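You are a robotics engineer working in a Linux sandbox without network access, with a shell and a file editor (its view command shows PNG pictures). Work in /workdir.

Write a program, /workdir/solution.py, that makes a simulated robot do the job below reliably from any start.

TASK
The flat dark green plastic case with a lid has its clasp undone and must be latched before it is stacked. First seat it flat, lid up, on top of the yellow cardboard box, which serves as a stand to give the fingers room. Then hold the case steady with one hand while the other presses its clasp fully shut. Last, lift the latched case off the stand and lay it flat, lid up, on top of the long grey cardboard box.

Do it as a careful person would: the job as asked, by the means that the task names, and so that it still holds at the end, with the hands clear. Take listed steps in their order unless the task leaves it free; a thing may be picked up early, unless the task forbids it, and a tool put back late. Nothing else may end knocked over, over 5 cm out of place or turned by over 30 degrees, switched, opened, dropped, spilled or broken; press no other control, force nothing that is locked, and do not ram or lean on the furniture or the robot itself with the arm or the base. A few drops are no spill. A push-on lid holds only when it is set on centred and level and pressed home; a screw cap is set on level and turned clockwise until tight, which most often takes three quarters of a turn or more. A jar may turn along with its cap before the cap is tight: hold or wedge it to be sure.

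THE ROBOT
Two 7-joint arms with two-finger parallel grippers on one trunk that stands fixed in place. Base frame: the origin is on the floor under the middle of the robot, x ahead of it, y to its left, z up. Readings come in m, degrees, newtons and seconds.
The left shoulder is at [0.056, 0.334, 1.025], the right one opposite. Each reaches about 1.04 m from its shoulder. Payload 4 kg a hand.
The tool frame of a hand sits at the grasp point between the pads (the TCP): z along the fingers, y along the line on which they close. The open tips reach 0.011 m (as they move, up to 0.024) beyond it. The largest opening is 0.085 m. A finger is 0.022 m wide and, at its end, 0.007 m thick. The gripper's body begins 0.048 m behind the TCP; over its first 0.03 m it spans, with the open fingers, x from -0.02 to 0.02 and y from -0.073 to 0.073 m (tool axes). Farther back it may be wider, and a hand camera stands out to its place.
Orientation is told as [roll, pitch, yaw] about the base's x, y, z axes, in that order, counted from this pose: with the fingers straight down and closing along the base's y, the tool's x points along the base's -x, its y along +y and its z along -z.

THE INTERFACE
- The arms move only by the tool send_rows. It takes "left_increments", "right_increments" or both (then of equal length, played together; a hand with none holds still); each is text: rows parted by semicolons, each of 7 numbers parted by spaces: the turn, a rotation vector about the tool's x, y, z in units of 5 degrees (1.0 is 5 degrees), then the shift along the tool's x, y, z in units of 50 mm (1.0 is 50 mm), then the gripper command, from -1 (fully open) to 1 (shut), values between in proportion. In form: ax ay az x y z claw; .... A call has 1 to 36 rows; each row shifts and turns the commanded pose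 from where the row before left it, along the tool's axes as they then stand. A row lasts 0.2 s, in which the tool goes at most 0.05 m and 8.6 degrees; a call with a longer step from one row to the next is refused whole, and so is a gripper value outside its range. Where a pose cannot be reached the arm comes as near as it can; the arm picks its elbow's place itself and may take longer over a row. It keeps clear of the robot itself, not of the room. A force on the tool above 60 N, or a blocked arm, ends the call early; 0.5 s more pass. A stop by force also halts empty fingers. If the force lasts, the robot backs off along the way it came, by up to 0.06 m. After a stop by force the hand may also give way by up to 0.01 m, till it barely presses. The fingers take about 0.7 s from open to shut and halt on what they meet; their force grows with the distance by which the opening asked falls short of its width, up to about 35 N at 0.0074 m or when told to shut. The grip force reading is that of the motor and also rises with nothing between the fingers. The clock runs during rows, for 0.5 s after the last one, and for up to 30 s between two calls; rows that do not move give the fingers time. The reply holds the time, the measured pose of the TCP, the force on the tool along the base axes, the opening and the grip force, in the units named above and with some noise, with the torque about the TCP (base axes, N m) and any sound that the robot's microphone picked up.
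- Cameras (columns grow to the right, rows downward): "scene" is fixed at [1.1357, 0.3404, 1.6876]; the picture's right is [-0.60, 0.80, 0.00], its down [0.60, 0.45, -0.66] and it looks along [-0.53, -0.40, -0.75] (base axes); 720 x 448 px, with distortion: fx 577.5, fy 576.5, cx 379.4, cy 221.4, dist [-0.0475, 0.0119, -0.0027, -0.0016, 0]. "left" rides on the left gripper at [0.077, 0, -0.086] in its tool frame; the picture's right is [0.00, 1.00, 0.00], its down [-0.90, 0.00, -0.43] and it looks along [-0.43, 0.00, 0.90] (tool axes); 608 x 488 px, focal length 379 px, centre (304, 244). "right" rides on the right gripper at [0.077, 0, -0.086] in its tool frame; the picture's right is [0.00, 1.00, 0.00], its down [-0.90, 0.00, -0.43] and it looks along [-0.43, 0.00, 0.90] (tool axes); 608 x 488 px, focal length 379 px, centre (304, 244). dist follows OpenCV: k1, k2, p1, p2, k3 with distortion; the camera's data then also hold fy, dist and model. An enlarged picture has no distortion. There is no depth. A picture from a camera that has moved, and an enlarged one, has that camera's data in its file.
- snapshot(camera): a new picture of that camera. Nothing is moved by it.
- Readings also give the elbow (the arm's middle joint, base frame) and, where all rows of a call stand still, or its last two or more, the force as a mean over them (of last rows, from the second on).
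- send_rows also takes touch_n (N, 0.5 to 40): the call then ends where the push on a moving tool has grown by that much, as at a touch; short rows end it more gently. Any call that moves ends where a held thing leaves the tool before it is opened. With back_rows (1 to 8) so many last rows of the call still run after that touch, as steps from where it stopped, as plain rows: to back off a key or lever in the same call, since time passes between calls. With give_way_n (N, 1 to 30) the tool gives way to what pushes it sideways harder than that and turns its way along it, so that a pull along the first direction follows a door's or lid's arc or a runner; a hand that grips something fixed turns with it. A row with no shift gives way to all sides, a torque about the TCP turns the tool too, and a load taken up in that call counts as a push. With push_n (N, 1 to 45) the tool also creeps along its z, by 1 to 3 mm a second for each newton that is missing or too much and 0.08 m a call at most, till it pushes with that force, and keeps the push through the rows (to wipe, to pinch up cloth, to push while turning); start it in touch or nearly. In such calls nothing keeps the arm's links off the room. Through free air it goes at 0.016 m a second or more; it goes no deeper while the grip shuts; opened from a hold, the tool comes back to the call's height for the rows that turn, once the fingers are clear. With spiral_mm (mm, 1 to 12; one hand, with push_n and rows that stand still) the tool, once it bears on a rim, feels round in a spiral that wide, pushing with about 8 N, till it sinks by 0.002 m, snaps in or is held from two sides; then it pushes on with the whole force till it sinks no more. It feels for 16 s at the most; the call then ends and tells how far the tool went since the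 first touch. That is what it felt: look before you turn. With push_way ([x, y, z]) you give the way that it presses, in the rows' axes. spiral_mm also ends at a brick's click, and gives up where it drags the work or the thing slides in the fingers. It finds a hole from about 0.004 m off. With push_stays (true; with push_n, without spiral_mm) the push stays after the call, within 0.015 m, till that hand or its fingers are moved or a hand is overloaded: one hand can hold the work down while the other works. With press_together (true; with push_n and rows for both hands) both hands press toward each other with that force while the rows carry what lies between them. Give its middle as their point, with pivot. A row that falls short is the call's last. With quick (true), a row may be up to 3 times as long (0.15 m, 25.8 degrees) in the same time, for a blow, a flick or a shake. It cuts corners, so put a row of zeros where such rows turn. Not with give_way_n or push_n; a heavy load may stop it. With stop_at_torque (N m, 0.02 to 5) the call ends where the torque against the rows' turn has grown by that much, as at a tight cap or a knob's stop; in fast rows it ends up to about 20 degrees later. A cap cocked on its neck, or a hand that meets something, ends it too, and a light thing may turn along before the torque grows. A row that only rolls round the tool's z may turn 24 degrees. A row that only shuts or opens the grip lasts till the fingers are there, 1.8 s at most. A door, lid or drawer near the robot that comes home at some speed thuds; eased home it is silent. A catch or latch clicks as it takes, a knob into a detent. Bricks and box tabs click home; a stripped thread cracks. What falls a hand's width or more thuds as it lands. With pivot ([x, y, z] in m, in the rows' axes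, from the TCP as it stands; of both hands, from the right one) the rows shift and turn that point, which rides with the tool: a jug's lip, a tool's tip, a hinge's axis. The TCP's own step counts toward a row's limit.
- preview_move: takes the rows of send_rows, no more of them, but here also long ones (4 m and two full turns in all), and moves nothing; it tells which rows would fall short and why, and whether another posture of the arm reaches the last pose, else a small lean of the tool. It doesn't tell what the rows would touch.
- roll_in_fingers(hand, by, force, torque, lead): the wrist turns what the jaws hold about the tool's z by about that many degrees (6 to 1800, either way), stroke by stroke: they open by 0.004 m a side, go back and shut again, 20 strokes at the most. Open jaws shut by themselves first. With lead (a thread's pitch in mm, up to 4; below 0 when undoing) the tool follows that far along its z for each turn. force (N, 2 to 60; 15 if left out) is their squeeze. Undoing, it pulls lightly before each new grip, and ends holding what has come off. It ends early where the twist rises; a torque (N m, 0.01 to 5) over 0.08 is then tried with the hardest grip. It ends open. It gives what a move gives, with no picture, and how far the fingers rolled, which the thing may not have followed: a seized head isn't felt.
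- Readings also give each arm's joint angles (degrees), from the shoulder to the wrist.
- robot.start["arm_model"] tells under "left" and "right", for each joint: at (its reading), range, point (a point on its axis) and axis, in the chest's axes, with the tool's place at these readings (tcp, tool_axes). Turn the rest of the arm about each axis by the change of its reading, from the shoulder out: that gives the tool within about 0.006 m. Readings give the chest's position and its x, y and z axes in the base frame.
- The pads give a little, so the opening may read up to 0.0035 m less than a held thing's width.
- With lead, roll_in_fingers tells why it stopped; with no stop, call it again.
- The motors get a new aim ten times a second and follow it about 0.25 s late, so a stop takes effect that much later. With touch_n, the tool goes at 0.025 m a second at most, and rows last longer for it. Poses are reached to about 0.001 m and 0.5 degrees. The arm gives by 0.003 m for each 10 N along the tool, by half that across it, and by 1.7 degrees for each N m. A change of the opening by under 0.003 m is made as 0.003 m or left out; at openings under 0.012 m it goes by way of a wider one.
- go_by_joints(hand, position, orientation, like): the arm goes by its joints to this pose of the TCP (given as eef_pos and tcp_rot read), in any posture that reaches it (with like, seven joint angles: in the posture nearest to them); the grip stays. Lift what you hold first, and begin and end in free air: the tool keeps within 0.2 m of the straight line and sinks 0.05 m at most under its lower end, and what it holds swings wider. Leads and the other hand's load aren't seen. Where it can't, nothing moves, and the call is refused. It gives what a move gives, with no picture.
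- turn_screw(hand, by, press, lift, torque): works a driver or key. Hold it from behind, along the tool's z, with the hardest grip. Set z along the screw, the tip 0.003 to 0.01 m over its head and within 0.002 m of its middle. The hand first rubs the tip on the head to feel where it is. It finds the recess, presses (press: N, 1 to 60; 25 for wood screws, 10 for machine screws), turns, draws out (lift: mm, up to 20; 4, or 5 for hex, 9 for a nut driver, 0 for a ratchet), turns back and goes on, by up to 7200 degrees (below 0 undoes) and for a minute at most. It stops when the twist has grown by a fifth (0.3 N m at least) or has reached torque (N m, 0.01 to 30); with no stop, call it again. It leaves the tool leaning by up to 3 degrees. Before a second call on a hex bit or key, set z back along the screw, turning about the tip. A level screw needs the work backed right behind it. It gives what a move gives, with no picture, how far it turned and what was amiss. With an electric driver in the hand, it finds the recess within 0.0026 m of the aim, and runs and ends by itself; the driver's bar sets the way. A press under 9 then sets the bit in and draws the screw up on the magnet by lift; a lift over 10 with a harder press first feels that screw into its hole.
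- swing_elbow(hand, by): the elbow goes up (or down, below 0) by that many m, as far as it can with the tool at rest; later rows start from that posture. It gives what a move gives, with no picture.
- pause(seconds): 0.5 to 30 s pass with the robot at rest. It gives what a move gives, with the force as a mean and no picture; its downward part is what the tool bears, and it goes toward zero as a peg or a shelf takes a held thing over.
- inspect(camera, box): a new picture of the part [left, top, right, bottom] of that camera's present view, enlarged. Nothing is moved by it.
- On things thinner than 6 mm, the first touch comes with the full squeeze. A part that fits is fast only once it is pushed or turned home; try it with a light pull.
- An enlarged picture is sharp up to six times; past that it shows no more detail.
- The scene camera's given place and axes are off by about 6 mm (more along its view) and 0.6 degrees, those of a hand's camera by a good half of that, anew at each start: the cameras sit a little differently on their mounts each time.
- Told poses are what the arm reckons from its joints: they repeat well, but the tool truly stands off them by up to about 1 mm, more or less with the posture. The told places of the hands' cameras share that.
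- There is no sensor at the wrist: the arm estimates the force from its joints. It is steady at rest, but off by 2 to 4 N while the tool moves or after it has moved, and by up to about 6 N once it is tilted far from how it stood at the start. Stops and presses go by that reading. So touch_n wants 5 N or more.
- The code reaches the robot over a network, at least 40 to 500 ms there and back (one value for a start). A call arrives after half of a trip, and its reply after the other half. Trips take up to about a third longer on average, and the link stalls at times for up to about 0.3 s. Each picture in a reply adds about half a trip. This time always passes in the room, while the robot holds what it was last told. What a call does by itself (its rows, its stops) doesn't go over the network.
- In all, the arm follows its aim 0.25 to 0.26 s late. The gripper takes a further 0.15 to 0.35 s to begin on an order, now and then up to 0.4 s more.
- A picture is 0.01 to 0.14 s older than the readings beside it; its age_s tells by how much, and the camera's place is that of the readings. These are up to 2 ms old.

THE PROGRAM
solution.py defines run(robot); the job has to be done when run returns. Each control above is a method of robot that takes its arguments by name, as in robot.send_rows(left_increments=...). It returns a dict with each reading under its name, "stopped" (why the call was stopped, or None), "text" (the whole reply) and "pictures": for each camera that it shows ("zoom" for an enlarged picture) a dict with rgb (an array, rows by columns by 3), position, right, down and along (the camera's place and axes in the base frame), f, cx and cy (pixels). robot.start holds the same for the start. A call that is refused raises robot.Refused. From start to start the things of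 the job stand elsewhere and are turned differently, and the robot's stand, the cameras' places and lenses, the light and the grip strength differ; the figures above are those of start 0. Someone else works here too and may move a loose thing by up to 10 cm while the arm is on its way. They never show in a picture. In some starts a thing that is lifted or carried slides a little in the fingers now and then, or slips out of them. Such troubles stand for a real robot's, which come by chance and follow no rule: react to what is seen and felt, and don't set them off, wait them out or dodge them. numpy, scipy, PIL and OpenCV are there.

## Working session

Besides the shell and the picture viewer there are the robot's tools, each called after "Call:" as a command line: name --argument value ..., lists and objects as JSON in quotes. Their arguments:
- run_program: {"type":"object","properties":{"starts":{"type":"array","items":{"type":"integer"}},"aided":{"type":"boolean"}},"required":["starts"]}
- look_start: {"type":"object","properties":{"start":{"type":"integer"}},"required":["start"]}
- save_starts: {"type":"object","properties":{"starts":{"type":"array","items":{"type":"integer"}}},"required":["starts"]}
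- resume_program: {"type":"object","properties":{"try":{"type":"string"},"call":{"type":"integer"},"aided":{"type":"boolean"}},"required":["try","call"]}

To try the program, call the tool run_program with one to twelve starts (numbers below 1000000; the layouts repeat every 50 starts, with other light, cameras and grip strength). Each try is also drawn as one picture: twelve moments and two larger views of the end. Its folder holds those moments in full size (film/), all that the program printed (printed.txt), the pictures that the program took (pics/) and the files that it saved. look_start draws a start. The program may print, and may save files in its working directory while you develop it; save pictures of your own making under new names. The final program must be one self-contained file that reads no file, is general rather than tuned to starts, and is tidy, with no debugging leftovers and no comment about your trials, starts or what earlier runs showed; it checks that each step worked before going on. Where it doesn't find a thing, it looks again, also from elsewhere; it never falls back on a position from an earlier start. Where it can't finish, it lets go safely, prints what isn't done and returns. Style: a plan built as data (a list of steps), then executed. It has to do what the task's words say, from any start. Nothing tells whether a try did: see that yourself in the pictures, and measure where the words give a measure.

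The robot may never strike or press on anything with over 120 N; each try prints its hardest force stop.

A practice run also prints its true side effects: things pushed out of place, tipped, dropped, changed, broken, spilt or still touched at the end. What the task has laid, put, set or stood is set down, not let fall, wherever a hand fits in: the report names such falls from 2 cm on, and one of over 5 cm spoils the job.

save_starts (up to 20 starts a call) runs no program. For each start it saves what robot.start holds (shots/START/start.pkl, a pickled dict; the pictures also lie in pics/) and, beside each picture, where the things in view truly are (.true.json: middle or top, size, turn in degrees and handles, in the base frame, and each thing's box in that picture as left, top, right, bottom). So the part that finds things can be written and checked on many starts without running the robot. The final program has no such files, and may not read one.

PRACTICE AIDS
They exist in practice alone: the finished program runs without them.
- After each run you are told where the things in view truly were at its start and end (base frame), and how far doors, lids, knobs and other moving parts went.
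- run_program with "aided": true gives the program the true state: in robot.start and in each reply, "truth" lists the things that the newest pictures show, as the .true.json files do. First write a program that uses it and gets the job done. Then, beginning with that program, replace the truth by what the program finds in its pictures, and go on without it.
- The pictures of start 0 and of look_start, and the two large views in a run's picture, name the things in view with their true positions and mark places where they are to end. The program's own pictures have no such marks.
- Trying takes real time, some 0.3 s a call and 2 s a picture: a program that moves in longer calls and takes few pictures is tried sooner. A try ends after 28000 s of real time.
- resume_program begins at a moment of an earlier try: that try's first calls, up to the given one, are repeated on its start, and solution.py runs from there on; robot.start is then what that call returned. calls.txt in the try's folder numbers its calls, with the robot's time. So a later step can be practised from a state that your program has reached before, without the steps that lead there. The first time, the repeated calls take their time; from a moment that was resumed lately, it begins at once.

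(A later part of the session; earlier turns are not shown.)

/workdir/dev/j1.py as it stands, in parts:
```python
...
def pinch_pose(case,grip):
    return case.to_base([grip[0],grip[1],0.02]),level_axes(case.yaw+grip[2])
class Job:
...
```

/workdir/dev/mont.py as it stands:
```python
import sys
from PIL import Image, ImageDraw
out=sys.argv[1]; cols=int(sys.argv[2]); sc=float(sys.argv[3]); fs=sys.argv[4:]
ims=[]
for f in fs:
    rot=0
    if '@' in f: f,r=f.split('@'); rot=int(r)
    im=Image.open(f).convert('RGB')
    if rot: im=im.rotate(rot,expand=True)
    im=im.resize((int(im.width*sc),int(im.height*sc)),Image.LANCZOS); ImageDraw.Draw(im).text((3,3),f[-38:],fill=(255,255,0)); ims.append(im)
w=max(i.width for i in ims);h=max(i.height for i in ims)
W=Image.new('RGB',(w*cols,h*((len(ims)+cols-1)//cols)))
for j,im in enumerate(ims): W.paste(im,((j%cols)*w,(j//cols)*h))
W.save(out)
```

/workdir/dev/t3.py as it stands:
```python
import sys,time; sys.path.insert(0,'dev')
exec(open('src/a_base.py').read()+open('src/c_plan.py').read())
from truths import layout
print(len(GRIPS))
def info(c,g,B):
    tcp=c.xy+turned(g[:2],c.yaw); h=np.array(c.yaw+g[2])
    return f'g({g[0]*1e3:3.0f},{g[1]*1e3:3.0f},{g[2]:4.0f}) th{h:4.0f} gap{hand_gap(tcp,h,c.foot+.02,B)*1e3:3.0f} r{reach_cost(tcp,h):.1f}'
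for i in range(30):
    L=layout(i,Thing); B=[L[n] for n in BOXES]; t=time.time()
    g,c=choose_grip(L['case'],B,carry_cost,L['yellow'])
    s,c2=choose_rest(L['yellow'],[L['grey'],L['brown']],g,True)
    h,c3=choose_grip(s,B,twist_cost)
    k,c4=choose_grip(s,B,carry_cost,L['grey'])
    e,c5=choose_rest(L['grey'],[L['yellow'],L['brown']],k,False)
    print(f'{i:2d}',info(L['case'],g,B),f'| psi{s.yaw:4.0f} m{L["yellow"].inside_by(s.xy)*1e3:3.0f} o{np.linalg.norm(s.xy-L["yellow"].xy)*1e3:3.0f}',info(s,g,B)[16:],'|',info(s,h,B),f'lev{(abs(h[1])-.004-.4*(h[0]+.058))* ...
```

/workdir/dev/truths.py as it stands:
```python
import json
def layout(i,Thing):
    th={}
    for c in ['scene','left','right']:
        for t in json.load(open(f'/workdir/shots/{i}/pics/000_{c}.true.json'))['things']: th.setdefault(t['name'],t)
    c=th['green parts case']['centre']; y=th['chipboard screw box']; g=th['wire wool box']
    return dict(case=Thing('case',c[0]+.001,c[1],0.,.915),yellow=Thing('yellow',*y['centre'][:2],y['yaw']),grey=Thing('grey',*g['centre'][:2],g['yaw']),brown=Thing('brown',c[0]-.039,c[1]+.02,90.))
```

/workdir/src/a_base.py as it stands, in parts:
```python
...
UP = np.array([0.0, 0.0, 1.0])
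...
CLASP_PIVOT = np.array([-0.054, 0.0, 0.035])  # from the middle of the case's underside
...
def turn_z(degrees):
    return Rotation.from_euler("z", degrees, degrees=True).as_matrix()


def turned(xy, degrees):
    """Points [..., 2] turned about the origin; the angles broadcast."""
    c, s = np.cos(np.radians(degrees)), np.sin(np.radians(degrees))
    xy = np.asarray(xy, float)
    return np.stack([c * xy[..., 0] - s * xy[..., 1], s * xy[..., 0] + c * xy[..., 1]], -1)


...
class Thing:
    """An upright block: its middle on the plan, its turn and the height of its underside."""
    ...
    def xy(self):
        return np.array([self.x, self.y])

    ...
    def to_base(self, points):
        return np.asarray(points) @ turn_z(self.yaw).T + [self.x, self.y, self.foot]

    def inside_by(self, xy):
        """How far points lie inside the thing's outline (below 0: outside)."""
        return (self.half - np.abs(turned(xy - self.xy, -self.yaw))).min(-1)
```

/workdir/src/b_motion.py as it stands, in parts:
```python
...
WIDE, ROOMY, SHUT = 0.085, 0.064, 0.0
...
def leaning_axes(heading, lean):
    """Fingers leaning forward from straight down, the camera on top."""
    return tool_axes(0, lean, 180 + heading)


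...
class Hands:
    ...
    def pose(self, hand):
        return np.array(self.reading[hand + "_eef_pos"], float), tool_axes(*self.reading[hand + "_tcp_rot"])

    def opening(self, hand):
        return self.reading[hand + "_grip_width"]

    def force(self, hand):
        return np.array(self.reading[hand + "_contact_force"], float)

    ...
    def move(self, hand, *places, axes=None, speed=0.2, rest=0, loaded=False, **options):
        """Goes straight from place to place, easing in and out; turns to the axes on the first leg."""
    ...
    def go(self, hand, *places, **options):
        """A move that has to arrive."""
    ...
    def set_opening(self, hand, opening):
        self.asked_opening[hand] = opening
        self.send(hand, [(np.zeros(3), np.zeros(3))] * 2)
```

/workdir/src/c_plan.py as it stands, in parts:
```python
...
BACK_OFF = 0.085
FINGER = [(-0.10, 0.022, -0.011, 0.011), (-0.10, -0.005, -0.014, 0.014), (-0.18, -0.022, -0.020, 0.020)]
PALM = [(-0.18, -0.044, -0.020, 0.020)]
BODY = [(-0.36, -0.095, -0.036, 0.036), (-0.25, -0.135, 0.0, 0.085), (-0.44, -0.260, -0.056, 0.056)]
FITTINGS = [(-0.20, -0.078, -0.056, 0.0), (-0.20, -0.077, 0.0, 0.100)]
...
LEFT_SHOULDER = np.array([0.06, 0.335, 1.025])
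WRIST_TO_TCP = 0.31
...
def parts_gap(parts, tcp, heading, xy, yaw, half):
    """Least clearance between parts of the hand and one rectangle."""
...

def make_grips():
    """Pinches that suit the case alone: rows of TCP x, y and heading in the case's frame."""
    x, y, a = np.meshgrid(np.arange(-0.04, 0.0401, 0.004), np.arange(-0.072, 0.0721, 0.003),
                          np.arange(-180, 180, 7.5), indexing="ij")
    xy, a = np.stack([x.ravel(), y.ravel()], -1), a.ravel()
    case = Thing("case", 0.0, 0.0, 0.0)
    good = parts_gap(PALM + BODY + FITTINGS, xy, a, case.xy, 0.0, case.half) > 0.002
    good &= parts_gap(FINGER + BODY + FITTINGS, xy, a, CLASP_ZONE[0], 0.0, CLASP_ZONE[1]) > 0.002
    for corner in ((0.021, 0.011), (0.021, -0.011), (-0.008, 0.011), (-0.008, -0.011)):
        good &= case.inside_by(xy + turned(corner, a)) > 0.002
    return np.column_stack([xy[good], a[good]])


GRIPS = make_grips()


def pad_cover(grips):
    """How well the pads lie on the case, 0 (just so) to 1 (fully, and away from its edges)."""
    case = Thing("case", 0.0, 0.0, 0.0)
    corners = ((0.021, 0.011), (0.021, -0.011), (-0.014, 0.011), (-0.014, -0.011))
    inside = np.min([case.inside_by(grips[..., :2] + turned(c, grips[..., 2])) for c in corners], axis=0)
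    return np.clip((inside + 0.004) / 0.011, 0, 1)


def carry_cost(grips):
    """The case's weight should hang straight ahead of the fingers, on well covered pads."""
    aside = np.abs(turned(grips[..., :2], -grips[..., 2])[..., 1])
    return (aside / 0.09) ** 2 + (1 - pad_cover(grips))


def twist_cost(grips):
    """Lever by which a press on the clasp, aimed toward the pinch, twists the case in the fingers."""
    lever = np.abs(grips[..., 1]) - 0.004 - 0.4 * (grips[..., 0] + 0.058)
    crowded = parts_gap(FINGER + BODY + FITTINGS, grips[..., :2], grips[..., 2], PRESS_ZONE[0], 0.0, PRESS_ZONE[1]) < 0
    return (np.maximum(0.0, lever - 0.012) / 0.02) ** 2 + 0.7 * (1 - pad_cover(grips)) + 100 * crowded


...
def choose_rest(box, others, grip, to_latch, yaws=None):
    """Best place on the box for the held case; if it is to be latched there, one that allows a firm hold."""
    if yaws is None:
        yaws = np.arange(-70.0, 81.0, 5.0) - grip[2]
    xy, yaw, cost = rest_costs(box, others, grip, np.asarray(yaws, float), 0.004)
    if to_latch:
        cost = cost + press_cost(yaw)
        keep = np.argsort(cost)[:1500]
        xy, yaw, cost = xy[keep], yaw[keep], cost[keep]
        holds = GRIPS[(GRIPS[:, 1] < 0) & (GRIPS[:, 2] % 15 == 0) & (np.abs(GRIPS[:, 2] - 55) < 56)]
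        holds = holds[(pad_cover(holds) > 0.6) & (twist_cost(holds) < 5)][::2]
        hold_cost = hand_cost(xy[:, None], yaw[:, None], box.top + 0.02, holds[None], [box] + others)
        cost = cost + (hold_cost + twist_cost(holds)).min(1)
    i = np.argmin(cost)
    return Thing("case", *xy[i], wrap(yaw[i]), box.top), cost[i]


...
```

```bash
cd /workdir; cat runs/010_start24/printed.txt | cut -c1-330; ls runs/010_start24 runs/010_start24/pics | head -80; cat shots/3/pics/000_scene.true.json | head -c 2500
```

```text
  look survey 2.8 green:([0.719, 0.215, 0.93], -90.0, 0) chipb:([0.75, -0.1, 0.89], 175.0, 0) green-clasp:70.0 wire:([0.662, -0.304, 0.891], 6.0, 0) green-lid:-0.0 coach:([0.68, 0.235, 0.887], -90.0, 0)
  look survey 7.4 green:([0.719, 0.215, 0.93], -90.0, 0) chipb:([0.75, -0.1, 0.89], 175.0, 0) green-clasp:70.0 wire:([0.662, -0.304, 0.891], 6.0, 0) green-lid:-0.0 coach:([0.68, 0.235, 0.887], -90.0, 0)
  look case 9.0 green:([0.719, 0.215, 0.93], -90.0, 0) chipb:([0.75, -0.1, 0.89], 175.0, 0) green-clasp:70.0 wire:([0.662, -0.304, 0.891], 6.0, 0) green-lid:-0.0 coach:([0.68, 0.235, 0.887], -90.0, 0)
pick grip [ 1.20e-02 -6.60e-02  5.25e+01] 0.8325056780413946
  look pick-above 21.1 green:([0.719, 0.215, 0.93], -90.0, 0) chipb:([0.75, -0.1, 0.89], 175.0, 0) green-clasp:70.0 wire:([0.662, -0.304, 0.891], 6.0, 0) green-lid:-0.0 coach:([0.68, 0.235, 0.887], -90.0, 0)
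  look pick-before 23.4 green:([0.719, 0.215, 0.93], -90.0, 0) chipb:([0.75, -0.1, 0.89], 175.0, 0) green-clasp:70.0 wire:([0.662, -0.304, 0.891], 6.0, 0) green-lid:-0.0 coach:([0.68, 0.235, 0.887], -90.0, 0)
  look pick-before 23.4 green:([0.719, 0.215, 0.93], -90.0, 0) chipb:([0.75, -0.1, 0.89], 175.0, 0) green-clasp:70.0 wire:([0.662, -0.304, 0.891], 6.0, 0) green-lid:-0.0 coach:([0.68, 0.235, 0.887], -90.0, 0)
  width 0.0439 29.6 [-7.4, 93.3, -76.0, 84.1, 29.6, -28.6, 149.2]
  look pick-gripped 31.6 green:([0.719, 0.215, 0.93], -90.0, 0) chipb:([0.75, -0.1, 0.89], 175.0, 0) green-clasp:70.0 wire:([0.662, -0.304, 0.891], 6.0, 0) green-lid:-0.0 coach:([0.68, 0.235, 0.887], -90.0, 0)
  look yellow-lifted 34.3 green:([0.715, 0.219, 0.999], -87.0, 1) chipb:([0.75, -0.1, 0.89], 175.0, 0) green-clasp:70.0 wire:([0.662, -0.304, 0.891], 6.0, 0) green-lid:-0.0 coach:([0.68, 0.235, 0.887], -90.0, 0)
  look yellow-target 37.1 green:([0.715, 0.219, 0.999], -87.0, 1) chipb:([0.75, -0.1, 0.89], 175.0, 0) green-clasp:70.0 wire:([0.662, -0.304, 0.891], 6.0, 0) green-lid:-0.0 coach:([0.68, 0.235, 0.887], -90.0, 0)
rest Thing(name='case', x=np.float64(0.776847582633597), y=np.float64(-0.11439469717403537), yaw=np.float64(-49.6998254669862), foot=0.9199999999999999) 1.360704331597895 [ 1.30e-02 -7.10e-02  4.97e+01]
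  look yellow-over 42.2 green:([0.777, -0.113, 0.999], -140.0, 1) chipb:([0.75, -0.1, 0.89], 175.0, 0) green-clasp:70.0 wire:([0.662, -0.304, 0.891], 6.0, 0) green-lid:-0.0 coach:([0.68, 0.235, 0.887], -90.0, 0)
rest Thing(name='case', x=np.float64(0.776847582633597), y=np.float64(-0.11439469717403537), yaw=np.float64(-49.89982546698619), foot=0.9199999999999999) 1.2125330548949171 [ 1.30e-02 -7.20e-02  4.99e+01]
  look yellow-over 45.1 green:([0.777, -0.114, 0.999], -140.0, 1) chipb:([0.75, -0.1, 0.89], 175.0, 0) green-clasp:70.0 wire:([0.662, -0.304, 0.891], 6.0, 0) green-lid:-0.0 coach:([0.68, 0.235, 0.887], -90.0, 0)
  touch 0.0 stopped in row 8 (right hand): the force on the tool changed by as much as was asked; the commanded pose now lies on the row's line, as far along as the tool got [-0.1 -1.6  0.9]
  look yellow-down 50.7 green:([0.776, -0.114, 0.935], -140.0, 0) chipb:([0.75, -0.1, 0.89], 175.0, 0) green-clasp:70.0 wire:([0.662, -0.304, 0.891], 6.0, 0) green-lid:-0.0 coach:([0.68, 0.235, 0.887], -90.0, 0)
  look yellow-free 56.5 green:([0.776, -0.114, 0.935], -140.0, 0) chipb:([0.75, -0.1, 0.89], 175.0, 0) green-clasp:70.0 wire:([0.662, -0.304, 0.891], 6.0, 0) green-lid:-0.0 coach:([0.68, 0.235, 0.887], -90.0, 0)
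hold grip [ 2.4e-02 -6.0e-02  6.0e+01] 0.5213876882707656
  look hold-above 58.4 green:([0.776, -0.114, 0.935], -140.0, 0) chipb:([0.75, -0.1, 0.89], 175.0, 0) green-clasp:70.0 wire:([0.662, -0.304, 0.891], 6.0, 0) green-lid:-0.0 coach:([0.68, 0.235, 0.887], -90.0, 0)
  look hold-before 60.6 green:([0.776, -0.114, 0.935], -140.0, 0) chipb:([0.75, -0.1, 0.89], 175.0, 0) green-clasp:70.0 wire:([0.662, -0.304, 0.891], 6.0, 0) green-lid:-0.0 coach:([0.68, 0.235, 0.887], -90.0, 0)
  look hold-before 60.6 green:([0.776, -0.114, 0.935], -140.0, 0) chipb:([0.75, -0.1, 0.89], 175.0, 0) green-clasp:70.0 wire:([0.662, -0.304, 0.891], 6.0, 0) green-lid:-0.0 coach:([0.68, 0.235, 0.887], -90.0, 0)
  width 0.0451 29.7 [-18.3, 73.7, -51.0, 114.0, 5.7, -81.9, 138.5]
  look hold-gripped 68.6 green:([0.777, -0.114, 0.935], -140.0, 0) chipb:([0.75, -0.1, 0.89], 175.0, 0) green-clasp:70.0 wire:([0.662, -0.304, 0.891], 6.0, 0) green-lid:-0.0 coach:([0.68, 0.235, 0.887], -90.0, 0)
  look press-above 70.7 green:([0.777, -0.113, 0.935], -140.0, 0) chipb:([0.75, -0.1, 0.89], 175.0, 0) green-clasp:70.0 wire:([0.662, -0.304, 0.891], 6.0, 0) green-lid:-0.0 coach:([0.68, 0.235, 0.887], -90.0, 0)
    0 [ 1.  -0.8  0.2] 0.0  [(None, -140.0), (19.4, None)]
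    1 [ 2.6 -2.5 -1.2] 0.09  [(None, -140.0), (19.4, None)]
    2 [ 2.4 -1.8 -0.9] 0.1  [(None, -140.0), (13.7, None)]
    3 [ 3.2 -2.8 -0.6] -0.02  [(None, -140.0), (12.2, None)]
    4 [ 4.2 -2.9 -0.4] -0.1  [(None, -140.0), (11.9, None)]
    5 [ 5.  -3.5 -0.3] -0.02  [(None, -140.0), (11.5, None)]
    6 [ 5.9 -4.3 -0.3] 0.08  [(None, -140.0), (10.9, None)]
    7 [ 7.  -4.6  0. ] 0.02  [(None, -141.0), (10.6, None)]
    8 [ 8.2 -4.9 -0.5] -0.1  [(None, -141.0), (10.0, None)]
    9 [ 9.3 -5.4 -0.8] -0.15  [(None, -141.0), (9.6, None)]
    10 [10.1 -6.1 -0.3] -0.19  [(None, -141.0), (9.2, None)]
    11 [11.3 -7.1 -0.3] -0.18  [(None, -141.0), (8.7, None)]
    12 [11.9 -7.4  0.2] -0.16  [(None, -142.0), (8.4, None)]
    13 [12.4 -7.3 -0.1] -0.18  [(None, -142.0), (8.1, None)]
    14 [12.7 -8.5  0. ] -0.22  [(None, -143.0), (7.8, None)]
    15 [10.9 -7.3 -0.3] -0.09 heard: click [(None, -143.0), (-0.0, None)]
    16 [11.9 -7.5 -1. ] -0.16 heard: click [(None, -144.0), (-0.0, None)]
    17 [10.5 -5.9  3.8] -0.31 heard: click [(None, -147.0), (-0.0, None)]
    18 [10.9 -6.1 -1.2] -0.2 heard: click [(None, -147.0), (-0.0, None)]
    19 [11.7 -6.8 -1.1] -0.27 heard: click [(None, -148.0), (-0.0, None)]
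    20 [12.1 -8.  -0.6] -0.27 heard: click [(None, -148.0), (-0.0, None)]
    21 [12.9 -8.5 -0.3] -0.23 heard: click [(None, -148.0), (-0.0, None)]
  look pressed 113.1 green:([0.786, -0.12, 0.935], -147.0, 0) chipb:([0.75, -0.1, 0.89], 175.0, 0) green-clasp:-0.0 wire:([0.662, -0.304, 0.891], 6.0, 0) green-lid:-0.0 coach:([0.68, 0.235, 0.887], -90.0, 0)
  look pressed 113.1 green:([0.786, -0.12, 0.935], -147.0, 0) chipb:([0.75, -0.1, 0.89], 175.0, 0) green-clasp:-0.0 wire:([0.662, -0.304, 0.891], 6.0, 0) green-lid:-0.0 coach:([0.68, 0.235, 0.887], -90.0, 0)
  look pressed-eye 115.5 green:([0.786, -0.12, 0.935], -147.0, 0) chipb:([0.75, -0.1, 0.89], 175.0, 0) green-clasp:-0.0 wire:([0.662, -0.304, 0.891], 6.0, 0) green-lid:-0.0 coach:([0.68, 0.235, 0.887], -90.0, 0)
  look pressed-free 121.1 green:([0.786, -0.12, 0.935], -147.0, 0) chipb:([0.75, -0.1, 0.89], 175.0, 0) green-clasp:-0.0 wire:([0.662, -0.304, 0.891], 6.0, 0) green-lid:-0.0 coach:([0.68, 0.235, 0.887], -90.0, 0)
lift grip [ 2.4e-02 -6.0e-02  6.0e+01] 0.31840451622834404
  look lift-above 122.8 green:([0.786, -0.12, 0.935], -147.0, 0) chipb:([0.75, -0.1, 0.89], 175.0, 0) green-clasp:-0.0 wire:([0.662, -0.304, 0.891], 6.0, 0) green-lid:-0.0 coach:([0.68, 0.235, 0.887], -90.0, 0)
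  look lift-before 125.0 green:([0.786, -0.12, 0.935], -147.0, 0) chipb:([0.75, -0.1, 0.89], 175.0, 0) green-clasp:-0.0 wire:([0.662, -0.304, 0.891], 6.0, 0) green-lid:-0.0 coach:([0.68, 0.235, 0.887], -90.0, 0)
  look lift-before 125.0 green:([0.786, -0.12, 0.935], -147.0, 0) chipb:([0.75, -0.1, 0.89], 175.0, 0) green-clasp:-0.0 wire:([0.662, -0.304, 0.891], 6.0, 0) green-lid:-0.0 coach:([0.68, 0.235, 0.887], -90.0, 0)
  width 0.0461 29.6 [-12.6, 73.4, -50.1, 112.1, -2.6, -89.3, 137.9]
  look lift-gripped 133.2 green:([0.786, -0.12, 0.935], -147.0, 1) chipb:([0.75, -0.1, 0.89], 175.0, 0) green-clasp:-0.0 wire:([0.662, -0.304, 0.891], 6.0, 0) green-lid:-0.0 coach:([0.68, 0.235, 0.887], -90.0, 0)
  look grey-lifted 136.3 green:([0.791, -0.114, 0.996], -148.0, 3) chipb:([0.75, -0.1, 0.89], 175.0, 0) green-clasp:-0.0 wire:([0.662, -0.304, 0.891], 6.0, 0) green-lid:-0.0 coach:([0.68, 0.235, 0.887], -90.0, 0)
  look grey-target 138.7 green:([0.791, -0.115, 0.995], -148.0, 3) chipb:([0.75, -0.1, 0.89], 175.0, 0) green-clasp:-0.0 wire:([0.662, -0.304, 0.891], 6.0, 0) green-lid:-0.0 coach:([0.68, 0.235, 0.887], -90.0, 0)
rest Thing(name='case', x=np.float64(0.6624181138530707), y=np.float64(-0.3079780875814731), yaw=np.float64(-25.89581109070582), foot=0.9219999999999999) 0.0064 [ 2.6000e-02 -6.6000e-02  6.0896e+01]
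  look grey-over 142.2 green:([0.662, -0.306, 0.999], -116.0, 3) chipb:([0.75, -0.1, 0.89], 175.0, 0) green-clasp:-0.0 wire:([0.662, -0.304, 0.891], 6.0, 0) green-lid:-0.0
rest Thing(name='case', x=np.float64(0.6624181138530707), y=np.float64(-0.3079780875814731), yaw=np.float64(-30.79581095671361), foot=0.9219999999999999) 0.0064 [ 2.6000e-02 -6.7000e-02  6.0796e+01]
  look grey-over 144.0 green:([0.661, -0.307, 0.999], -121.0, 3) chipb:([0.75, -0.1, 0.89], 175.0, 0) green-clasp:-0.0 wire:([0.662, -0.304, 0.891], 6.0, 0) green-lid:-0.0
  touch 0.0 stopped in row 8 (right hand): the force on the tool changed by as much as was asked; the commanded pose now lies on the row's line, as far along as the tool got [-0.5 -2.8  1.2]
  look grey-down 149.5 green:([0.661, -0.307, 0.937], -121.0, 0) chipb:([0.75, -0.1, 0.89], 175.0, 0) green-clasp:-0.0 wire:([0.662, -0.304, 0.891], 6.0, 0) green-lid:-0.0
  look grey-free 155.1 green:([0.661, -0.307, 0.937], -121.0, 0) chipb:([0.75, -0.1, 0.89], 175.0, 0) green-clasp:-0.0 wire:([0.662, -0.304, 0.891], 6.0, 0) green-lid:-0.0
runs/010_start24:
calls.txt
film
film.png
looks.pkl
pics
printed.txt
solution.py

runs/010_start24/pics:
000_left.json
000_left.png
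000_right.json
000_right.png
000_scene.json
000_scene.png
002_right.json
002_right.png
005_left.json
005_left.png
007_left.json
007_left.png
010_left.json
010_left.png
012_left.json
012_left.png
013_scene.json
013_scene.png
014_right.json
014_right.png
019_left.json
019_left.png
021_left.json
021_left.png
024_left.json
024_left.png
027_left.json
027_left.png
028_scene.json
028_scene.png
030_left.json
030_left.png
035_left.json
035_left.png
040_left.json
040_left.png
041_scene.json
041_scene.png
043_left.json
043_left.png
045_left.json
045_left.png
046_scene.json
046_scene.png
047_right.json
047_right.png
052_left.json
052_left.png
054_left.json
054_left.png
088_right.json
088_right.png
090_left.json
090_left.png
092_left.json
092_left.png
097_left.json
097_left.png
098_scene.json
098_scene.png
100_left.json
100_left.png
102_left.json
102_left.png
103_scene.json
103_scene.png
104_right.json
104_right.png
109_left.json
109_left.png
{"time_s": 0.0, "things": [{"name": "green parts case", "centre": [0.719, 0.215, 0.93], "size": [0.17, 0.108, 0.03], "yaw": -90.0, "tilt": 0, "foot_top_z": [0.915, 0.945], "box": [494, 165, 568, 209]}, {"name": "chipboard screw box", "centre": [0.709, -0.112, 0.89], "size": [0.14, 0.09, 0.06], "yaw": 151.0, "tilt": 0, "foot_top_z": [0.86, 0.92], "box": [413, 227, 475, 301]}, {"name": "green case clasp", "centre": [0.655, 0.215, 0.949], "handles": [[0.648, 0.215, 0.948]], "moves": "turns", "axis": [0.0, 1.0, 0.0], "pivot": [0.666, 0.215, 0.95], "now": 70.0, "shut_open": [0.0, 80.0], "box": [505, 153, 518, 161]}, {"name": "wire wool box", "centre": [0.699, -0.393, 0.891], "size": [0.19, 0.085, 0.062], "yaw": 18.0, "tilt": 0, "foot_top_z": [0.86, 0.922], "box": [302, 304, 404, 386]}, {"name": "coach bolt box", "centre": [0.68, 0.235, 0.887], "size":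 [0.13, 0.08, 0.055], "yaw": -90.0, "tilt": 0, "foot_top_z": [0.86, 0.915], "box": [490, 146, 527, 203]}, {"name": "green case lid", "centre": [0.72, 0.215, 0.95], "handles": [[0.668, 0.26, 0.95]], "moves": "turns", "axis": [0.0, 1.0, 0.0], "pivot": [0.773, 0.215, 0.945], "now": -0.0, "shut_open": [0.0, 170.0], "box": [496, 141, 569, 202]}]}
```

View /workdir/start0/pics/000_scene.png

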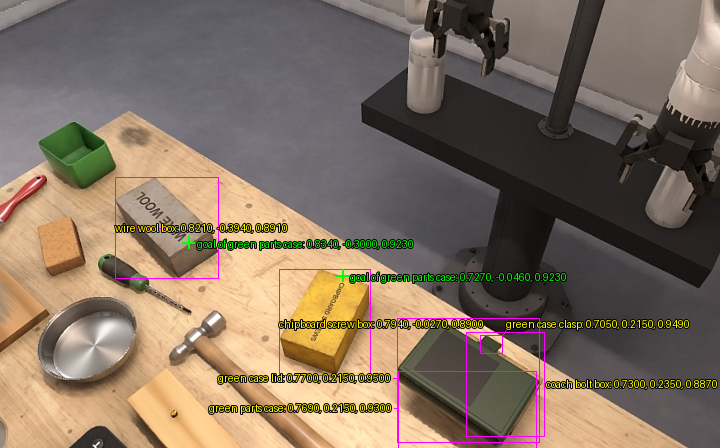

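```bash
cd /workdir; python3 dev/mont.py dev/a.png 2 1.0 runs/010_start24/pics/{019_left,021_left,052_left,054_left}.png; cat runs/010_start24/calls.txt | cut -c1-150 | sed -n 10,22p
```

```text
10 23.6 s snapshot
11 23.9 s snapshot
12 24.2 s snapshot
13 28.5 s send_rows
14 29.4 s send_rows
15 31.6 s send_rows
16 31.8 s snapshot
17 34.3 s send_rows
18 34.5 s snapshot
19 37.1 s send_rows
20 37.3 s snapshot
21 42.2 s send_rows
22 42.4 s snapshot
```

View /workdir/dev/a.png

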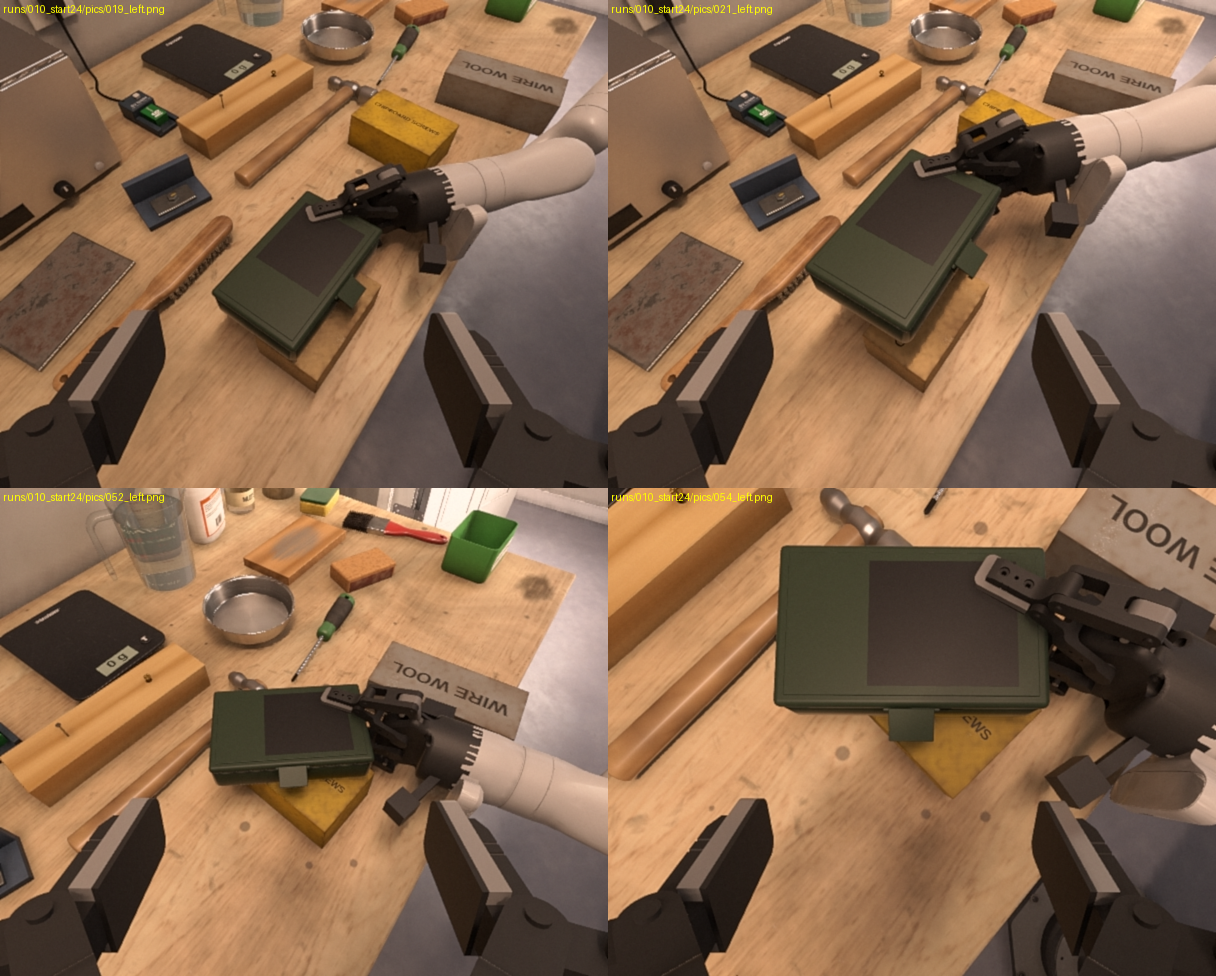

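```bash
cd /workdir; sed -n 30,42p runs/010_start24/calls.txt | cut -c1-100
cat > dev/x1.py <<'EOF'
def tr(h):
    return [(t.get('now') if 'now' in t else (t['centre'],t['yaw'],t['tilt'])) for t in h.reading['truth'] if t['name'] in('green parts case','green case clasp')]
def run(robot):
    robot.start=robot.pause(seconds=0.5) | {'pictures':{}}
    j=Job(robot); h=j.h; c=j.T['case']; print(c)
    g=np.array(G); p,R=pinch_pose(c,g); back=p-BACK_OFF*R[:,2]; h.asked_opening['right']=ROOMY
    h.go('right',[*back[:2],1.05],axes=R); h.go('right',back+0.002*UP); h.go('right',p+0.002*UP); h.go('right',p)
    h.set_opening('right',SHUT); print('width',h.opening('right'),h.reading['right_grip_force'],tr(h))
    for lean in (32,38,44,50):
        R=leaning_axes(c.yaw,lean); tip=R@[0.009,0,0.024]
        at=lambda x,z,y=0.002: c.to_base(CLASP_PIVOT+[x,y,z])-tip
        if np.linalg.norm(at(-0.013,0.07)-WRIST_TO_TCP*R[:,2]-LEFT_SHOULDER)<0.70: break
    h.asked_opening['left']=SHUT
    h.go('left',at(-0.04,0.10),axes=R)
    h.go('left',at(-0.013,0.014),speed=0.08)
    h.move('left',at(-0.013,-0.008),at(-0.012,-0.013),at(-0.010,-0.017),speed=0.02,loaded=True,rest=2)
    F0=h.force('left'); way=turn_z(c.yaw)@STEP; h.heard=''; pl=h.pose('left')[0]; pr=h.pose('right')[0]; A=turn_z(-c.yaw); T0=h.reading['right_torque'][2]
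    for i in range(N):
        h.move('left',h.aim['left'][0]+way,loaded=True,rest=2)
        print(i,(A@(F0-h.force('left'))).round(1),round(h.reading['right_torque'][2]-T0,2),'L',(A@(h.pose('left')[0]-pl)*1e3).round(1),'R',(A@(h.pose('right')[0]-pr)*1e3).round(1),h.heard[6:],tr(h),h.opening('right'))
    h.move('left',at(-0.03,-0.01),at(-0.04,0.10),speed=0.08); print(tr(h))
EOF
(cat src/a_base.py src/b_motion.py src/c_plan.py dev/v_truth.py dev/j1.py dev/x1.py; echo "G=[0.024,-0.072,60]; STEP=np.array([0.004,-0.0026,0]); N=14") > solution.py
```

```text
30 52.7 s send_rows
31 55.0 s send_rows
32 56.5 s send_rows
33 56.7 s snapshot
34 57.0 s snapshot
35 58.4 s send_rows
36 58.6 s snapshot
37 60.6 s send_rows
38 60.8 s snapshot
39 61.2 s snapshot
40 61.5 s snapshot
41 65.7 s send_rows
42 66.6 s send_rows
```

Call:
resume_program --try "010_start24" --call 33 --aided true

```text
start 24: the program ran to its end; ended at 96 s after 24 calls; force stops 0; side effects: green case is still touched; green case lid is still touched; picture: runs/011_start24/film.png
truly, at the start (base frame, m): green parts case middle [0.719, 0.215, 0.93], turned -90.0 degrees; chipboard screw box middle [0.75, -0.1, 0.89], turned 175.0 degrees; green case clasp middle [0.655, 0.215, 0.949], turned to 70.0 degrees (shut 0.0, open 80.0); wire wool box middle [0.662, -0.304, 0.891], turned 6.0 degrees; green case lid middle [0.72, 0.215, 0.95], turned to -0.0 degrees (shut 0.0, open 170.0); coach bolt box middle [0.68, 0.235, 0.887], turned -90.0 degrees
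truly, at the end (base frame, m): green parts case middle [0.777, -0.114, 0.935], turned -140.0 degrees; chipboard screw box middle [0.75, -0.1, 0.89], turned 175.0 degrees; green case clasp middle [0.742, -0.072, 0.945], turned to -0.0 degrees (shut 0.0, open 80.0); wire wool box middle [0.662, -0.304, 0.891], turned 6.0 degrees; green case lid middle [0.778, -0.115, 0.955], turned to -0.0 degrees (shut 0.0, open 170.0); hammer middle [0.898, -0.04, 0.876], turned -93.0 degrees; cross screwdriver middle [0.875, -0.33, 0.875], turned 98.0 degrees; started screw middle [1.0, -0.09, 0.902], turned to 0.0 degrees (shut 0.0, open 1656.0); steel parts dish middle [1.0, -0.3, 0.881], turned -90.0 degrees; pine batten middle [1.005, -0.03, 0.882], turned -95.0 degrees; coach bolt box middle [0.68, 0.235, 0.887], turned -90.0 degrees; started nail middle [1.01, 0.03, 0.911], slid to 0.0 (shut 0.0, open 0.024); parts scale tare button middle [1.094, -0.155, 0.879], slid to -0.0 (shut 0.0, open 0.002); sanding block middle [0.915, -0.525, 0.875], turned -114.0 degrees; clamp bracket middle [0.965, 0.2, 0.885], turned -107.0 degrees
truly, parts that move: green case clasp turns from 0 (shut) to 80 (open) degrees: 70 at the start, -0 to 70 on the way, -0 at the end; green case lid turns from 0 (shut) to 170 (open) degrees: -0 at the start, -0 to -0 on the way, -0 at the end; left workbench drawer slides from 0 (shut) to 544 (open) mm: 0 at the start, 0 to 0 on the way, 0 at the end; right workbench drawer slides from 0 (shut) to 544 (open) mm: 0 at the start, 0 to 0 on the way, 0 at the end; started screw turns from 0 (shut) to 1656 (open) degrees: 0 at the start, 0 to 0 on the way, 0 at the end; started nail slides from 0 (shut) to 24 (open) mm: 0 at the start, 0 to 0 on the way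, 0 at the end; parts scale tare button slides from 0 (shut) to 2 (open) mm: -0 at the start, -0 to -0 on the way, -0 at the end
Thing(name='case', x=np.float64(0.7766427876096865), y=np.float64(-0.11476604444311898), yaw=-50.0, foot=0.92)
width 0.0401 31.1 [([0.776, -0.114, 0.935], -140.0, 0), 70.0]
0 [ 2.4 -1.7  0.7] -0.17 L [ 2.7 -0.5 -0.2] R [ 2.2 -0.9 -0.2]  [([0.778, -0.116, 0.935], -140.0, 0), 21.8] 0.0401
1 [ 2.6 -2.7  1.1] -0.09 L [ 5.8 -1.8 -1.2] R [ 2.7 -1.6  0. ]  [([0.778, -0.117, 0.936], -140.0, 0), 12.5] 0.0401
2 [ 4.6 -3.4  1. ] -0.3 L [ 8.9 -2.1 -1.6] R [ 5.  -2.3  0. ]  [([0.779, -0.12, 0.936], -141.0, 0), 11.5] 0.0401
3 [ 7.  -4.   0.4] -0.32 L [12.1 -4.1 -1.8] R [ 6.9 -3.1  0.1]  [([0.78, -0.122, 0.936], -141.0, 0), 10.5] 0.0401
4 [ 8.2 -4.8  0.4] -0.31 L [14.5 -4.8 -2.1] R [ 8.8 -4.1 -0.2]  [([0.781, -0.124, 0.936], -141.0, 0), 9.8] 0.0401
5 [11.6 -5.5  0.1] -0.37 L [17.7 -5.2 -2.4] R [11.2 -4.8 -0.1]  [([0.782, -0.127, 0.936], -142.0, 0), 8.8] 0.0401
6 [12.7 -6.8  0.3] -0.31 L [20.  -6.  -2.9] R [12.8 -5.5 -0.4]  [([0.783, -0.129, 0.935], -142.0, 0), 8.0] 0.0401
7 [11.8 -5.4  1. ] -0.51 L [ 24.3 -10.4  -4. ] R [12.9 -5.1  1.4]  click [([0.783, -0.129, 0.937], -142.0, 0), -0.0] 0.0401
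8 [13.7 -6.2  1.1] -0.35 L [ 26.9 -11.5  -4.4] R [15.3 -6.   1. ]  click [([0.784, -0.131, 0.937], -142.0, 0), -0.0] 0.0401
9 [16.5 -6.6  0.3] -0.53 L [ 29.9 -12.6  -4.8] R [17.2 -7.   1.3]  click [([0.786, -0.134, 0.937], -143.0, 0), -0.0] 0.0401
10 [18.3 -7.5  0.3] -0.78 L [ 32.7 -14.1  -5.3] R [19.2 -7.9  1.5]  click [([0.787, -0.136, 0.937], -143.0, 0), -0.0] 0.0401
11 [20.2 -7.7  0.1] -0.9 L [ 35.7 -15.2  -5.8] R [21.5 -8.6  1.4]  click [([0.788, -0.139, 0.937], -143.0, 0), -0.0] 0.0401
12 [21.5 -8.9 -0.1] -0.97 L [ 38.3 -16.6  -6.1] R [23.4 -9.6  1.5]  click [([0.789, -0.141, 0.938], -143.0, 0), -0.0] 0.0401
13 [23.3 -8.9  0.1] -0.86 L [ 41.7 -18.1  -7.4] R [25.2 -9.9  2.1]  click [([0.79, -0.143, 0.938], -144.0, 0), -0.0] 0.0401
[([0.777, -0.114, 0.935], -140.0, 0), -0.0]
```

```bash
cd /workdir; python3 - <<'EOF'
import re
s=open('src/c_plan.py').read()
s=s.replace("PALM = [(-0.18, -0.044, -0.020, 0.020)]","LINKS = [(-0.18, -0.025, -0.020, 0.020)]  # they would meet the case before the pads do")
s=s.replace("""np.arange(-0.04, 0.0401, 0.004), np.arange(-0.072, 0.0721, 0.003),""","""np.arange(-0.044, 0.0441, 0.004), np.arange(-0.078, 0.0781, 0.003),""")
s=s.replace("""    good = parts_gap(PALM + BODY + FITTINGS, xy, a, case.xy, 0.0, case.half) > 0.002
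""","""    good = parts_gap(LINKS + BODY + FITTINGS, xy, a, case.xy, 0.0, case.half) > -0.0005
""")
s=s.replace("""    for corner in ((0.021, 0.011), (0.021, -0.011), (-0.008, 0.011), (-0.008, -0.011)):
        good &= case.inside_by(xy + turned(corner, a)) > 0.002
    return np.column_stack([xy[good], a[good]])


GRIPS = make_grips()


def pad_cover(grips):
    \"\"\"How well the pads lie on the case, 0 (just so) to 1 (fully, and away from its edges).\"\"\"
    case = Thing("case", 0.0, 0.0, 0.0)
    corners = ((0.021, 0.011), (0.021, -0.011), (-0.014, 0.011), (-0.014, -0.011))
    inside = np.min([case.inside_by(grips[..., :2] + turned(c, grips[..., 2])) for c in corners], axis=0)
    return np.clip((inside + 0.004) / 0.011, 0, 1)
""","""    grips = np.column_stack([xy[good], a[good]])
    return grips[pad_cover(grips) > 0.66]


GRIPS = make_grips()
""")
s=s.replace('''def make_grips():''','''def pad_cover(grips):
    """The share of the pads that lies on the flat of the case."""
    case = Thing("case", 0.0, 0.0, 0.0)
    points = [(along, across) for along in np.linspace(-0.013, 0.021, 6) for across in (-0.009, 0.0, 0.009)]
    inside = np.array([case.inside_by(grips[..., :2] + turned(p, grips[..., 2])) for p in points])
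    return np.clip(inside / 0.008, 0, 1).mean(0)


def make_grips():''')
s=s.replace("return (aside / 0.09) ** 2 + (1 - pad_cover(grips))","return (aside / 0.08) ** 2 + ((1 - pad_cover(grips)) / 0.25) ** 2")
s=s.replace("return (np.maximum(0.0, lever - 0.012) / 0.02) ** 2 + 0.7 * (1 - pad_cover(grips)) + 100 * crowded","return (np.maximum(0.0, lever - 0.02) / 0.03) ** 2 + ((1 - pad_cover(grips)) / 0.25) ** 2 + 100 * crowded")
s=s.replace("holds = holds[(pad_cover(holds) > 0.6) & (twist_cost(holds) < 5)][::2]","holds = holds[twist_cost(holds) < 2.5]")
open('src/c_plan.py','w').write(s)
s=open('dev/t3.py').read()
s=s.replace("th{h:4.0f}","c{pad_cover(g)*100:3.0f} th{h:4.0f}").replace("[16:]","[21:]")
open('dev/t3.py','w').write(s)
EOF
python3 dev/t3.py
```

```text
3782
 0 g(-32,-72,  15) c 86 th  15 gap 11 r0.0 | psi -40 m 33 o 30 th -25 gap 12 r0.0 | g( 36,-63,  90) c 98 th  50 gap 11 r0.0 lev 21 | g( 36,-66,  98) c 94 th  58 gap 11 r0.1 | m 38 o  4 th -35 gap 12 r0.0 20s
 1 g(-32,-72,  15) c 86 th  15 gap 11 r0.0 | psi -45 m 37 o 33 th -30 gap 11 r0.0 | g( 32,-66,  75) c 95 th  30 gap 11 r0.0 lev 26 | g(-36,-66,  82) c 94 th  38 gap 11 r0.0 | m 38 o  4 th  20 gap 12 r0.0 23s
 2 g(-32,-72,  15) c 86 th  15 gap 11 r0.0 | psi -50 m 38 o 32 th -35 gap 13 r0.0 | g( 36,-66,  98) c 94 th  48 gap 11 r0.0 lev 24 | g( 32,-66, 105) c 96 th  55 gap 10 r0.0 | m 38 o  9 th -35 gap 11 r0.1 18s
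 3 g(-32,-72,  15) c 86 th  15 gap 11 r0.0 | psi -45 m 33 o 14 th -30 gap 10 r0.0 | g( 36,-63,  90) c 98 th  45 gap 13 r0.0 lev 21 | g( 32,-63,  82) c100 th  38 gap 12 r0.2 | m 35 o  8 th  55 gap 10 r0.0 23s
 4 g(-32,-72,   8) c 84 th   8 gap 10 r0.0 | psi -32 m 33 o 30 th -25 gap 13 r0.0 | g( 36,-63,  82) c 95 th  50 gap 12 r0.0 lev 21 | g( 36,-66,  98) c 94 th  65 gap 10 r0.4 | m 35 o  9 th -40 gap 12 r0.2 19s
 5 g(-32,-72,  15) c 86 th  15 gap 11 r0.0 | psi -50 m 34 o 36 th -35 gap 19 r0.0 | g(-32,-63,  15) c 98 th -35 gap 12 r0.0 lev 49 | g(-36,-66,  45) c 90 th  -5 gap 17 r0.0 | m 34 o  8 th  55 gap 12 r0.0 23s
 6 g(-32,-72,  15) c 86 th  15 gap 11 r0.0 | psi -45 m 34 o 36 th -30 gap 11 r0.0 | g( 36,-60,  90) c 98 th  45 gap 11 r0.2 lev 18 | g( 16,-69,  98) c 90 th  52 gap 12 r0.0 | m 34 o  8 th  30 gap 14 r0.0 22s
 7 g(-32,-72,   0) c 83 th   0 gap  7 r0.0 | psi -35 m 33 o 14 th -35 gap 13 r0.0 | g( 28,-66,  75) c 96 th  40 gap 11 r0.0 lev 28 | g(-12,-69,  90) c 90 th  55 gap 11 r0.0 | m 35 o  8 th  45 gap 12 r0.0 7s
 8 g(-32,-72,  15) c 86 th  15 gap 11 r0.0 | psi -50 m 37 o 25 th -35 gap 10 r0.0 | g( 32,-66, 105) c 96 th  55 gap 13 r0.0 lev 26 | g( 28,-66, 105) c 96 th  55 gap 12 r0.0 | m 34 o  8 th -30 gap 10 r0.0 18s
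 9 g(-32,-72,  15) c 86 th  15 gap 11 r0.0 | psi -35 m 37 o 33 th -20 gap 12 r0.0 | g( 32,-66,  75) c 95 th  40 gap 11 r0.0 lev 26 | g(-36,-66,  90) c 94 th  55 gap 12 r0.0 | m 38 o  4 th  35 gap 10 r0.0 19s
10 g(-32,-72,  15) c 86 th  15 gap 11 r0.0 | psi -30 m 33 o 27 th -15 gap 11 r0.0 | g( 36,-66,  75) c 88 th  45 gap 11 r0.0 lev 24 | g( 36,-66,  75) c 88 th  45 gap 11 r0.0 | m 39 o  4 th  50 gap 10 r0.0 18s
11 g(-32,-72,  15) c 86 th  15 gap 11 r0.0 | psi -50 m 33 o 12 th -35 gap 19 r0.0 | g(-36,-57,  15) c 92 th -35 gap 10 r0.0 lev 44 | g(-36,-66,  45) c 90 th  -5 gap 18 r0.1 | m 39 o  4 th  30 gap 10 r0.0 20s
12 g(-32,-72,  15) c 86 th  15 gap 11 r0.0 | psi -35 m 34 o 36 th -20 gap 11 r0.0 | g( 36,-63,  90) c 98 th  55 gap 11 r0.0 lev 21 | g( 36,-63,  90) c 98 th  55 gap 11 r0.0 | m 35 o  8 th -45 gap 12 r0.4 16s
13 g(-32,-72,  15) c 86 th  15 gap 11 r0.0 | psi -35 m 37 o 33 th -20 gap 13 r0.0 | g( 32,-66,  75) c 95 th  40 gap 10 r0.0 lev 26 | g(-36,-66,  82) c 94 th  48 gap 12 r0.0 | m 39 o  4 th -30 gap 11 r0.0 22s
14 g(-32,-72,   8) c 84 th   8 gap 10 r0.0 | psi -42 m 33 o 27 th -35 gap 12 r0.0 | g( 20,-66,  90) c 96 th  48 gap 11 r0.0 lev 31 | g( 20,-66,  90) c 96 th  48 gap 11 r0.0 | m 34 o  8 th  40 gap 10 r0.0 10s
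15 g(-32,-72,  15) c 86 th  15 gap 11 r0.0 | psi -50 m 33 o 12 th -35 gap 20 r0.0 | g(-32,-60,  90) c100 th  40 gap 10 r0.0 lev 46 | g(-32,-66,  68) c 96 th  18 gap 15 r0.0 | m 34 o  8 th  55 gap 11 r0.0 15s
16 g(-32,-72,  15) c 86 th  15 gap 11 r0.0 | psi -50 m 29 o 39 th -35 gap 12 r0.0 | g( 16,-66, 105) c 96 th  55 gap 10 r0.3 lev 32 | g(-36,-66,  30) c 90 th -20 gap 10 r0.0 | m 38 o  4 th  40 gap 12 r0.0 18s
17 g(-32,-72,  15) c 86 th  15 gap 11 r0.0 | psi -45 m 33 o 12 th -30 gap 23 r0.0 | g(-36,-57,  15) c 92 th -30 gap 11 r0.0 lev 44 | g(-32,-66,  68) c 96 th  22 gap 17 r0.0 | m 34 o  8 th  40 gap 11 r0.0 18s
18 g(-32,-72,  15) c 86 th  15 gap 11 r0.0 | psi -50 m 38 o 32 th -35 gap 12 r0.0 | g( 32,-66, 105) c 96 th  55 gap 12 r0.0 lev 26 | g( 28,-66, 105) c 96 th  55 gap 11 r0.0 | m 35 o  8 th -35 gap 11 r0.0 18s
19 g(-32,-72,  15) c 86 th  15 gap 11 r0.0 | psi -35 m 37 o 33 th -20 gap 14 r0.0 | g( 32,-66,  75) c 95 th  40 gap 10 r0.0 lev 26 | g(-36,-66,  82) c 94 th  48 gap 12 r0.0 | m 38 o  4 th  30 gap 11 r0.0 13s
20 g(-32,-72,  15) c 86 th  15 gap 11 r0.0 | psi -50 m 33 o 12 th -35 gap 18 r0.0 | g(-36,-57,  15) c 92 th -35 gap  9 r0.0 lev 44 | g(-36,-66,  45) c 90 th  -5 gap 18 r0.0 | m 34 o  8 th  55 gap 11 r0.0 14s
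21 g(-32,-72,  15) c 86 th  15 gap 11 r0.0 | psi -45 m 37 o  8 th -30 gap 10 r0.0 | g( 32,-66,  98) c 96 th  52 gap 11 r0.0 lev 26 | g( 28,-66,  98) c 96 th  52 gap 10 r0.0 | m 35 o  8 th   0 gap 12 r0.0 15s
22 g(-32,-72,  15) c 86 th  15 gap 11 r0.0 | psi -35 m 33 o 34 th -20 gap 10 r0.0 | g( 36,-60,  90) c 98 th  55 gap 12 r0.0 lev 18 | g( 20,-66,  90) c 96 th  55 gap 10 r0.0 | m 34 o  8 th  25 gap 10 r0.0 17s
23 g(-32,-72,  15) c 86 th  15 gap 11 r0.0 | psi -50 m 33 o 38 th -35 gap 23 r0.0 | g(-32,-57,   8) c 99 th -42 gap 10 r0.3 lev 43 | g(-36,-66,  38) c 90 th -12 gap 16 r0.0 | m 38 o  4 th  55 gap 11 r0.0 20s
24 g(-32,-72,  15) c 86 th  15 gap 11 r0.0 | psi -50 m 34 o 36 th -35 gap 15 r0.0 | g(-36,-60,  22) c 92 th -28 gap  9 r0.0 lev 47 | g(-36,-63,  30) c 92 th -20 gap 12 r0.0 | m 35 o  8 th  50 gap 12 r0.0 22s
25 g(-32,-72,  15) c 86 th  15 gap 11 r0.0 | psi -45 m 37 o 33 th -30 gap 11 r0.0 | g( 36,-66,  90) c 94 th  45 gap 11 r0.0 lev 24 | g( 36,-66,  98) c 94 th  52 gap 10 r0.0 | m 38 o  4 th  20 gap 11 r0.0 22s
26 g(-32,-72,  15) c 86 th  15 gap 11 r0.0 | psi -50 m 33 o 38 th -35 gap 17 r0.0 | g( 32,-66, 105) c 96 th  55 gap  9 r0.0 lev 26 | g( 32,-66, 105) c 96 th  55 gap  9 r0.0 | m 39 o  4 th  40 gap 12 r0.0 17s
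27 g(-32,-72,  15) c 86 th  15 gap 11 r0.0 | psi -50 m 33 o 30 th -35 gap 12 r0.0 | g( 36,-63,  90) c 98 th  40 gap 11 r0.0 lev 21 | g( 36,-63,  90) c 98 th  40 gap 11 r0.0 | m 34 o  8 th  30 gap 11 r0.0 22s
28 g(-32,-72,  15) c 86 th  15 gap 11 r0.0 | psi -55 m 33 o 12 th -40 gap 22 r0.2 | g( 32,-66,  98) c 96 th  42 gap 11 r0.0 lev 26 | g( 16,-66,  98) c 96 th  42 gap 11 r0.0 | m 35 o  8 th  45 gap 11 r0.0 18s
29 g(-32,-72,  15) c 86 th  15 gap 11 r0.0 | psi -10 m 33 o 14 th   5 gap 17 r0.1 | g(-32,-66,  15) c 98 th   5 gap 11 r0.0 lev 52 | g(-32,-66,  15) c 98 th   5 gap 11 r0.0 | m 30 o 12 th -40 gap  9 r0.2 17s
```

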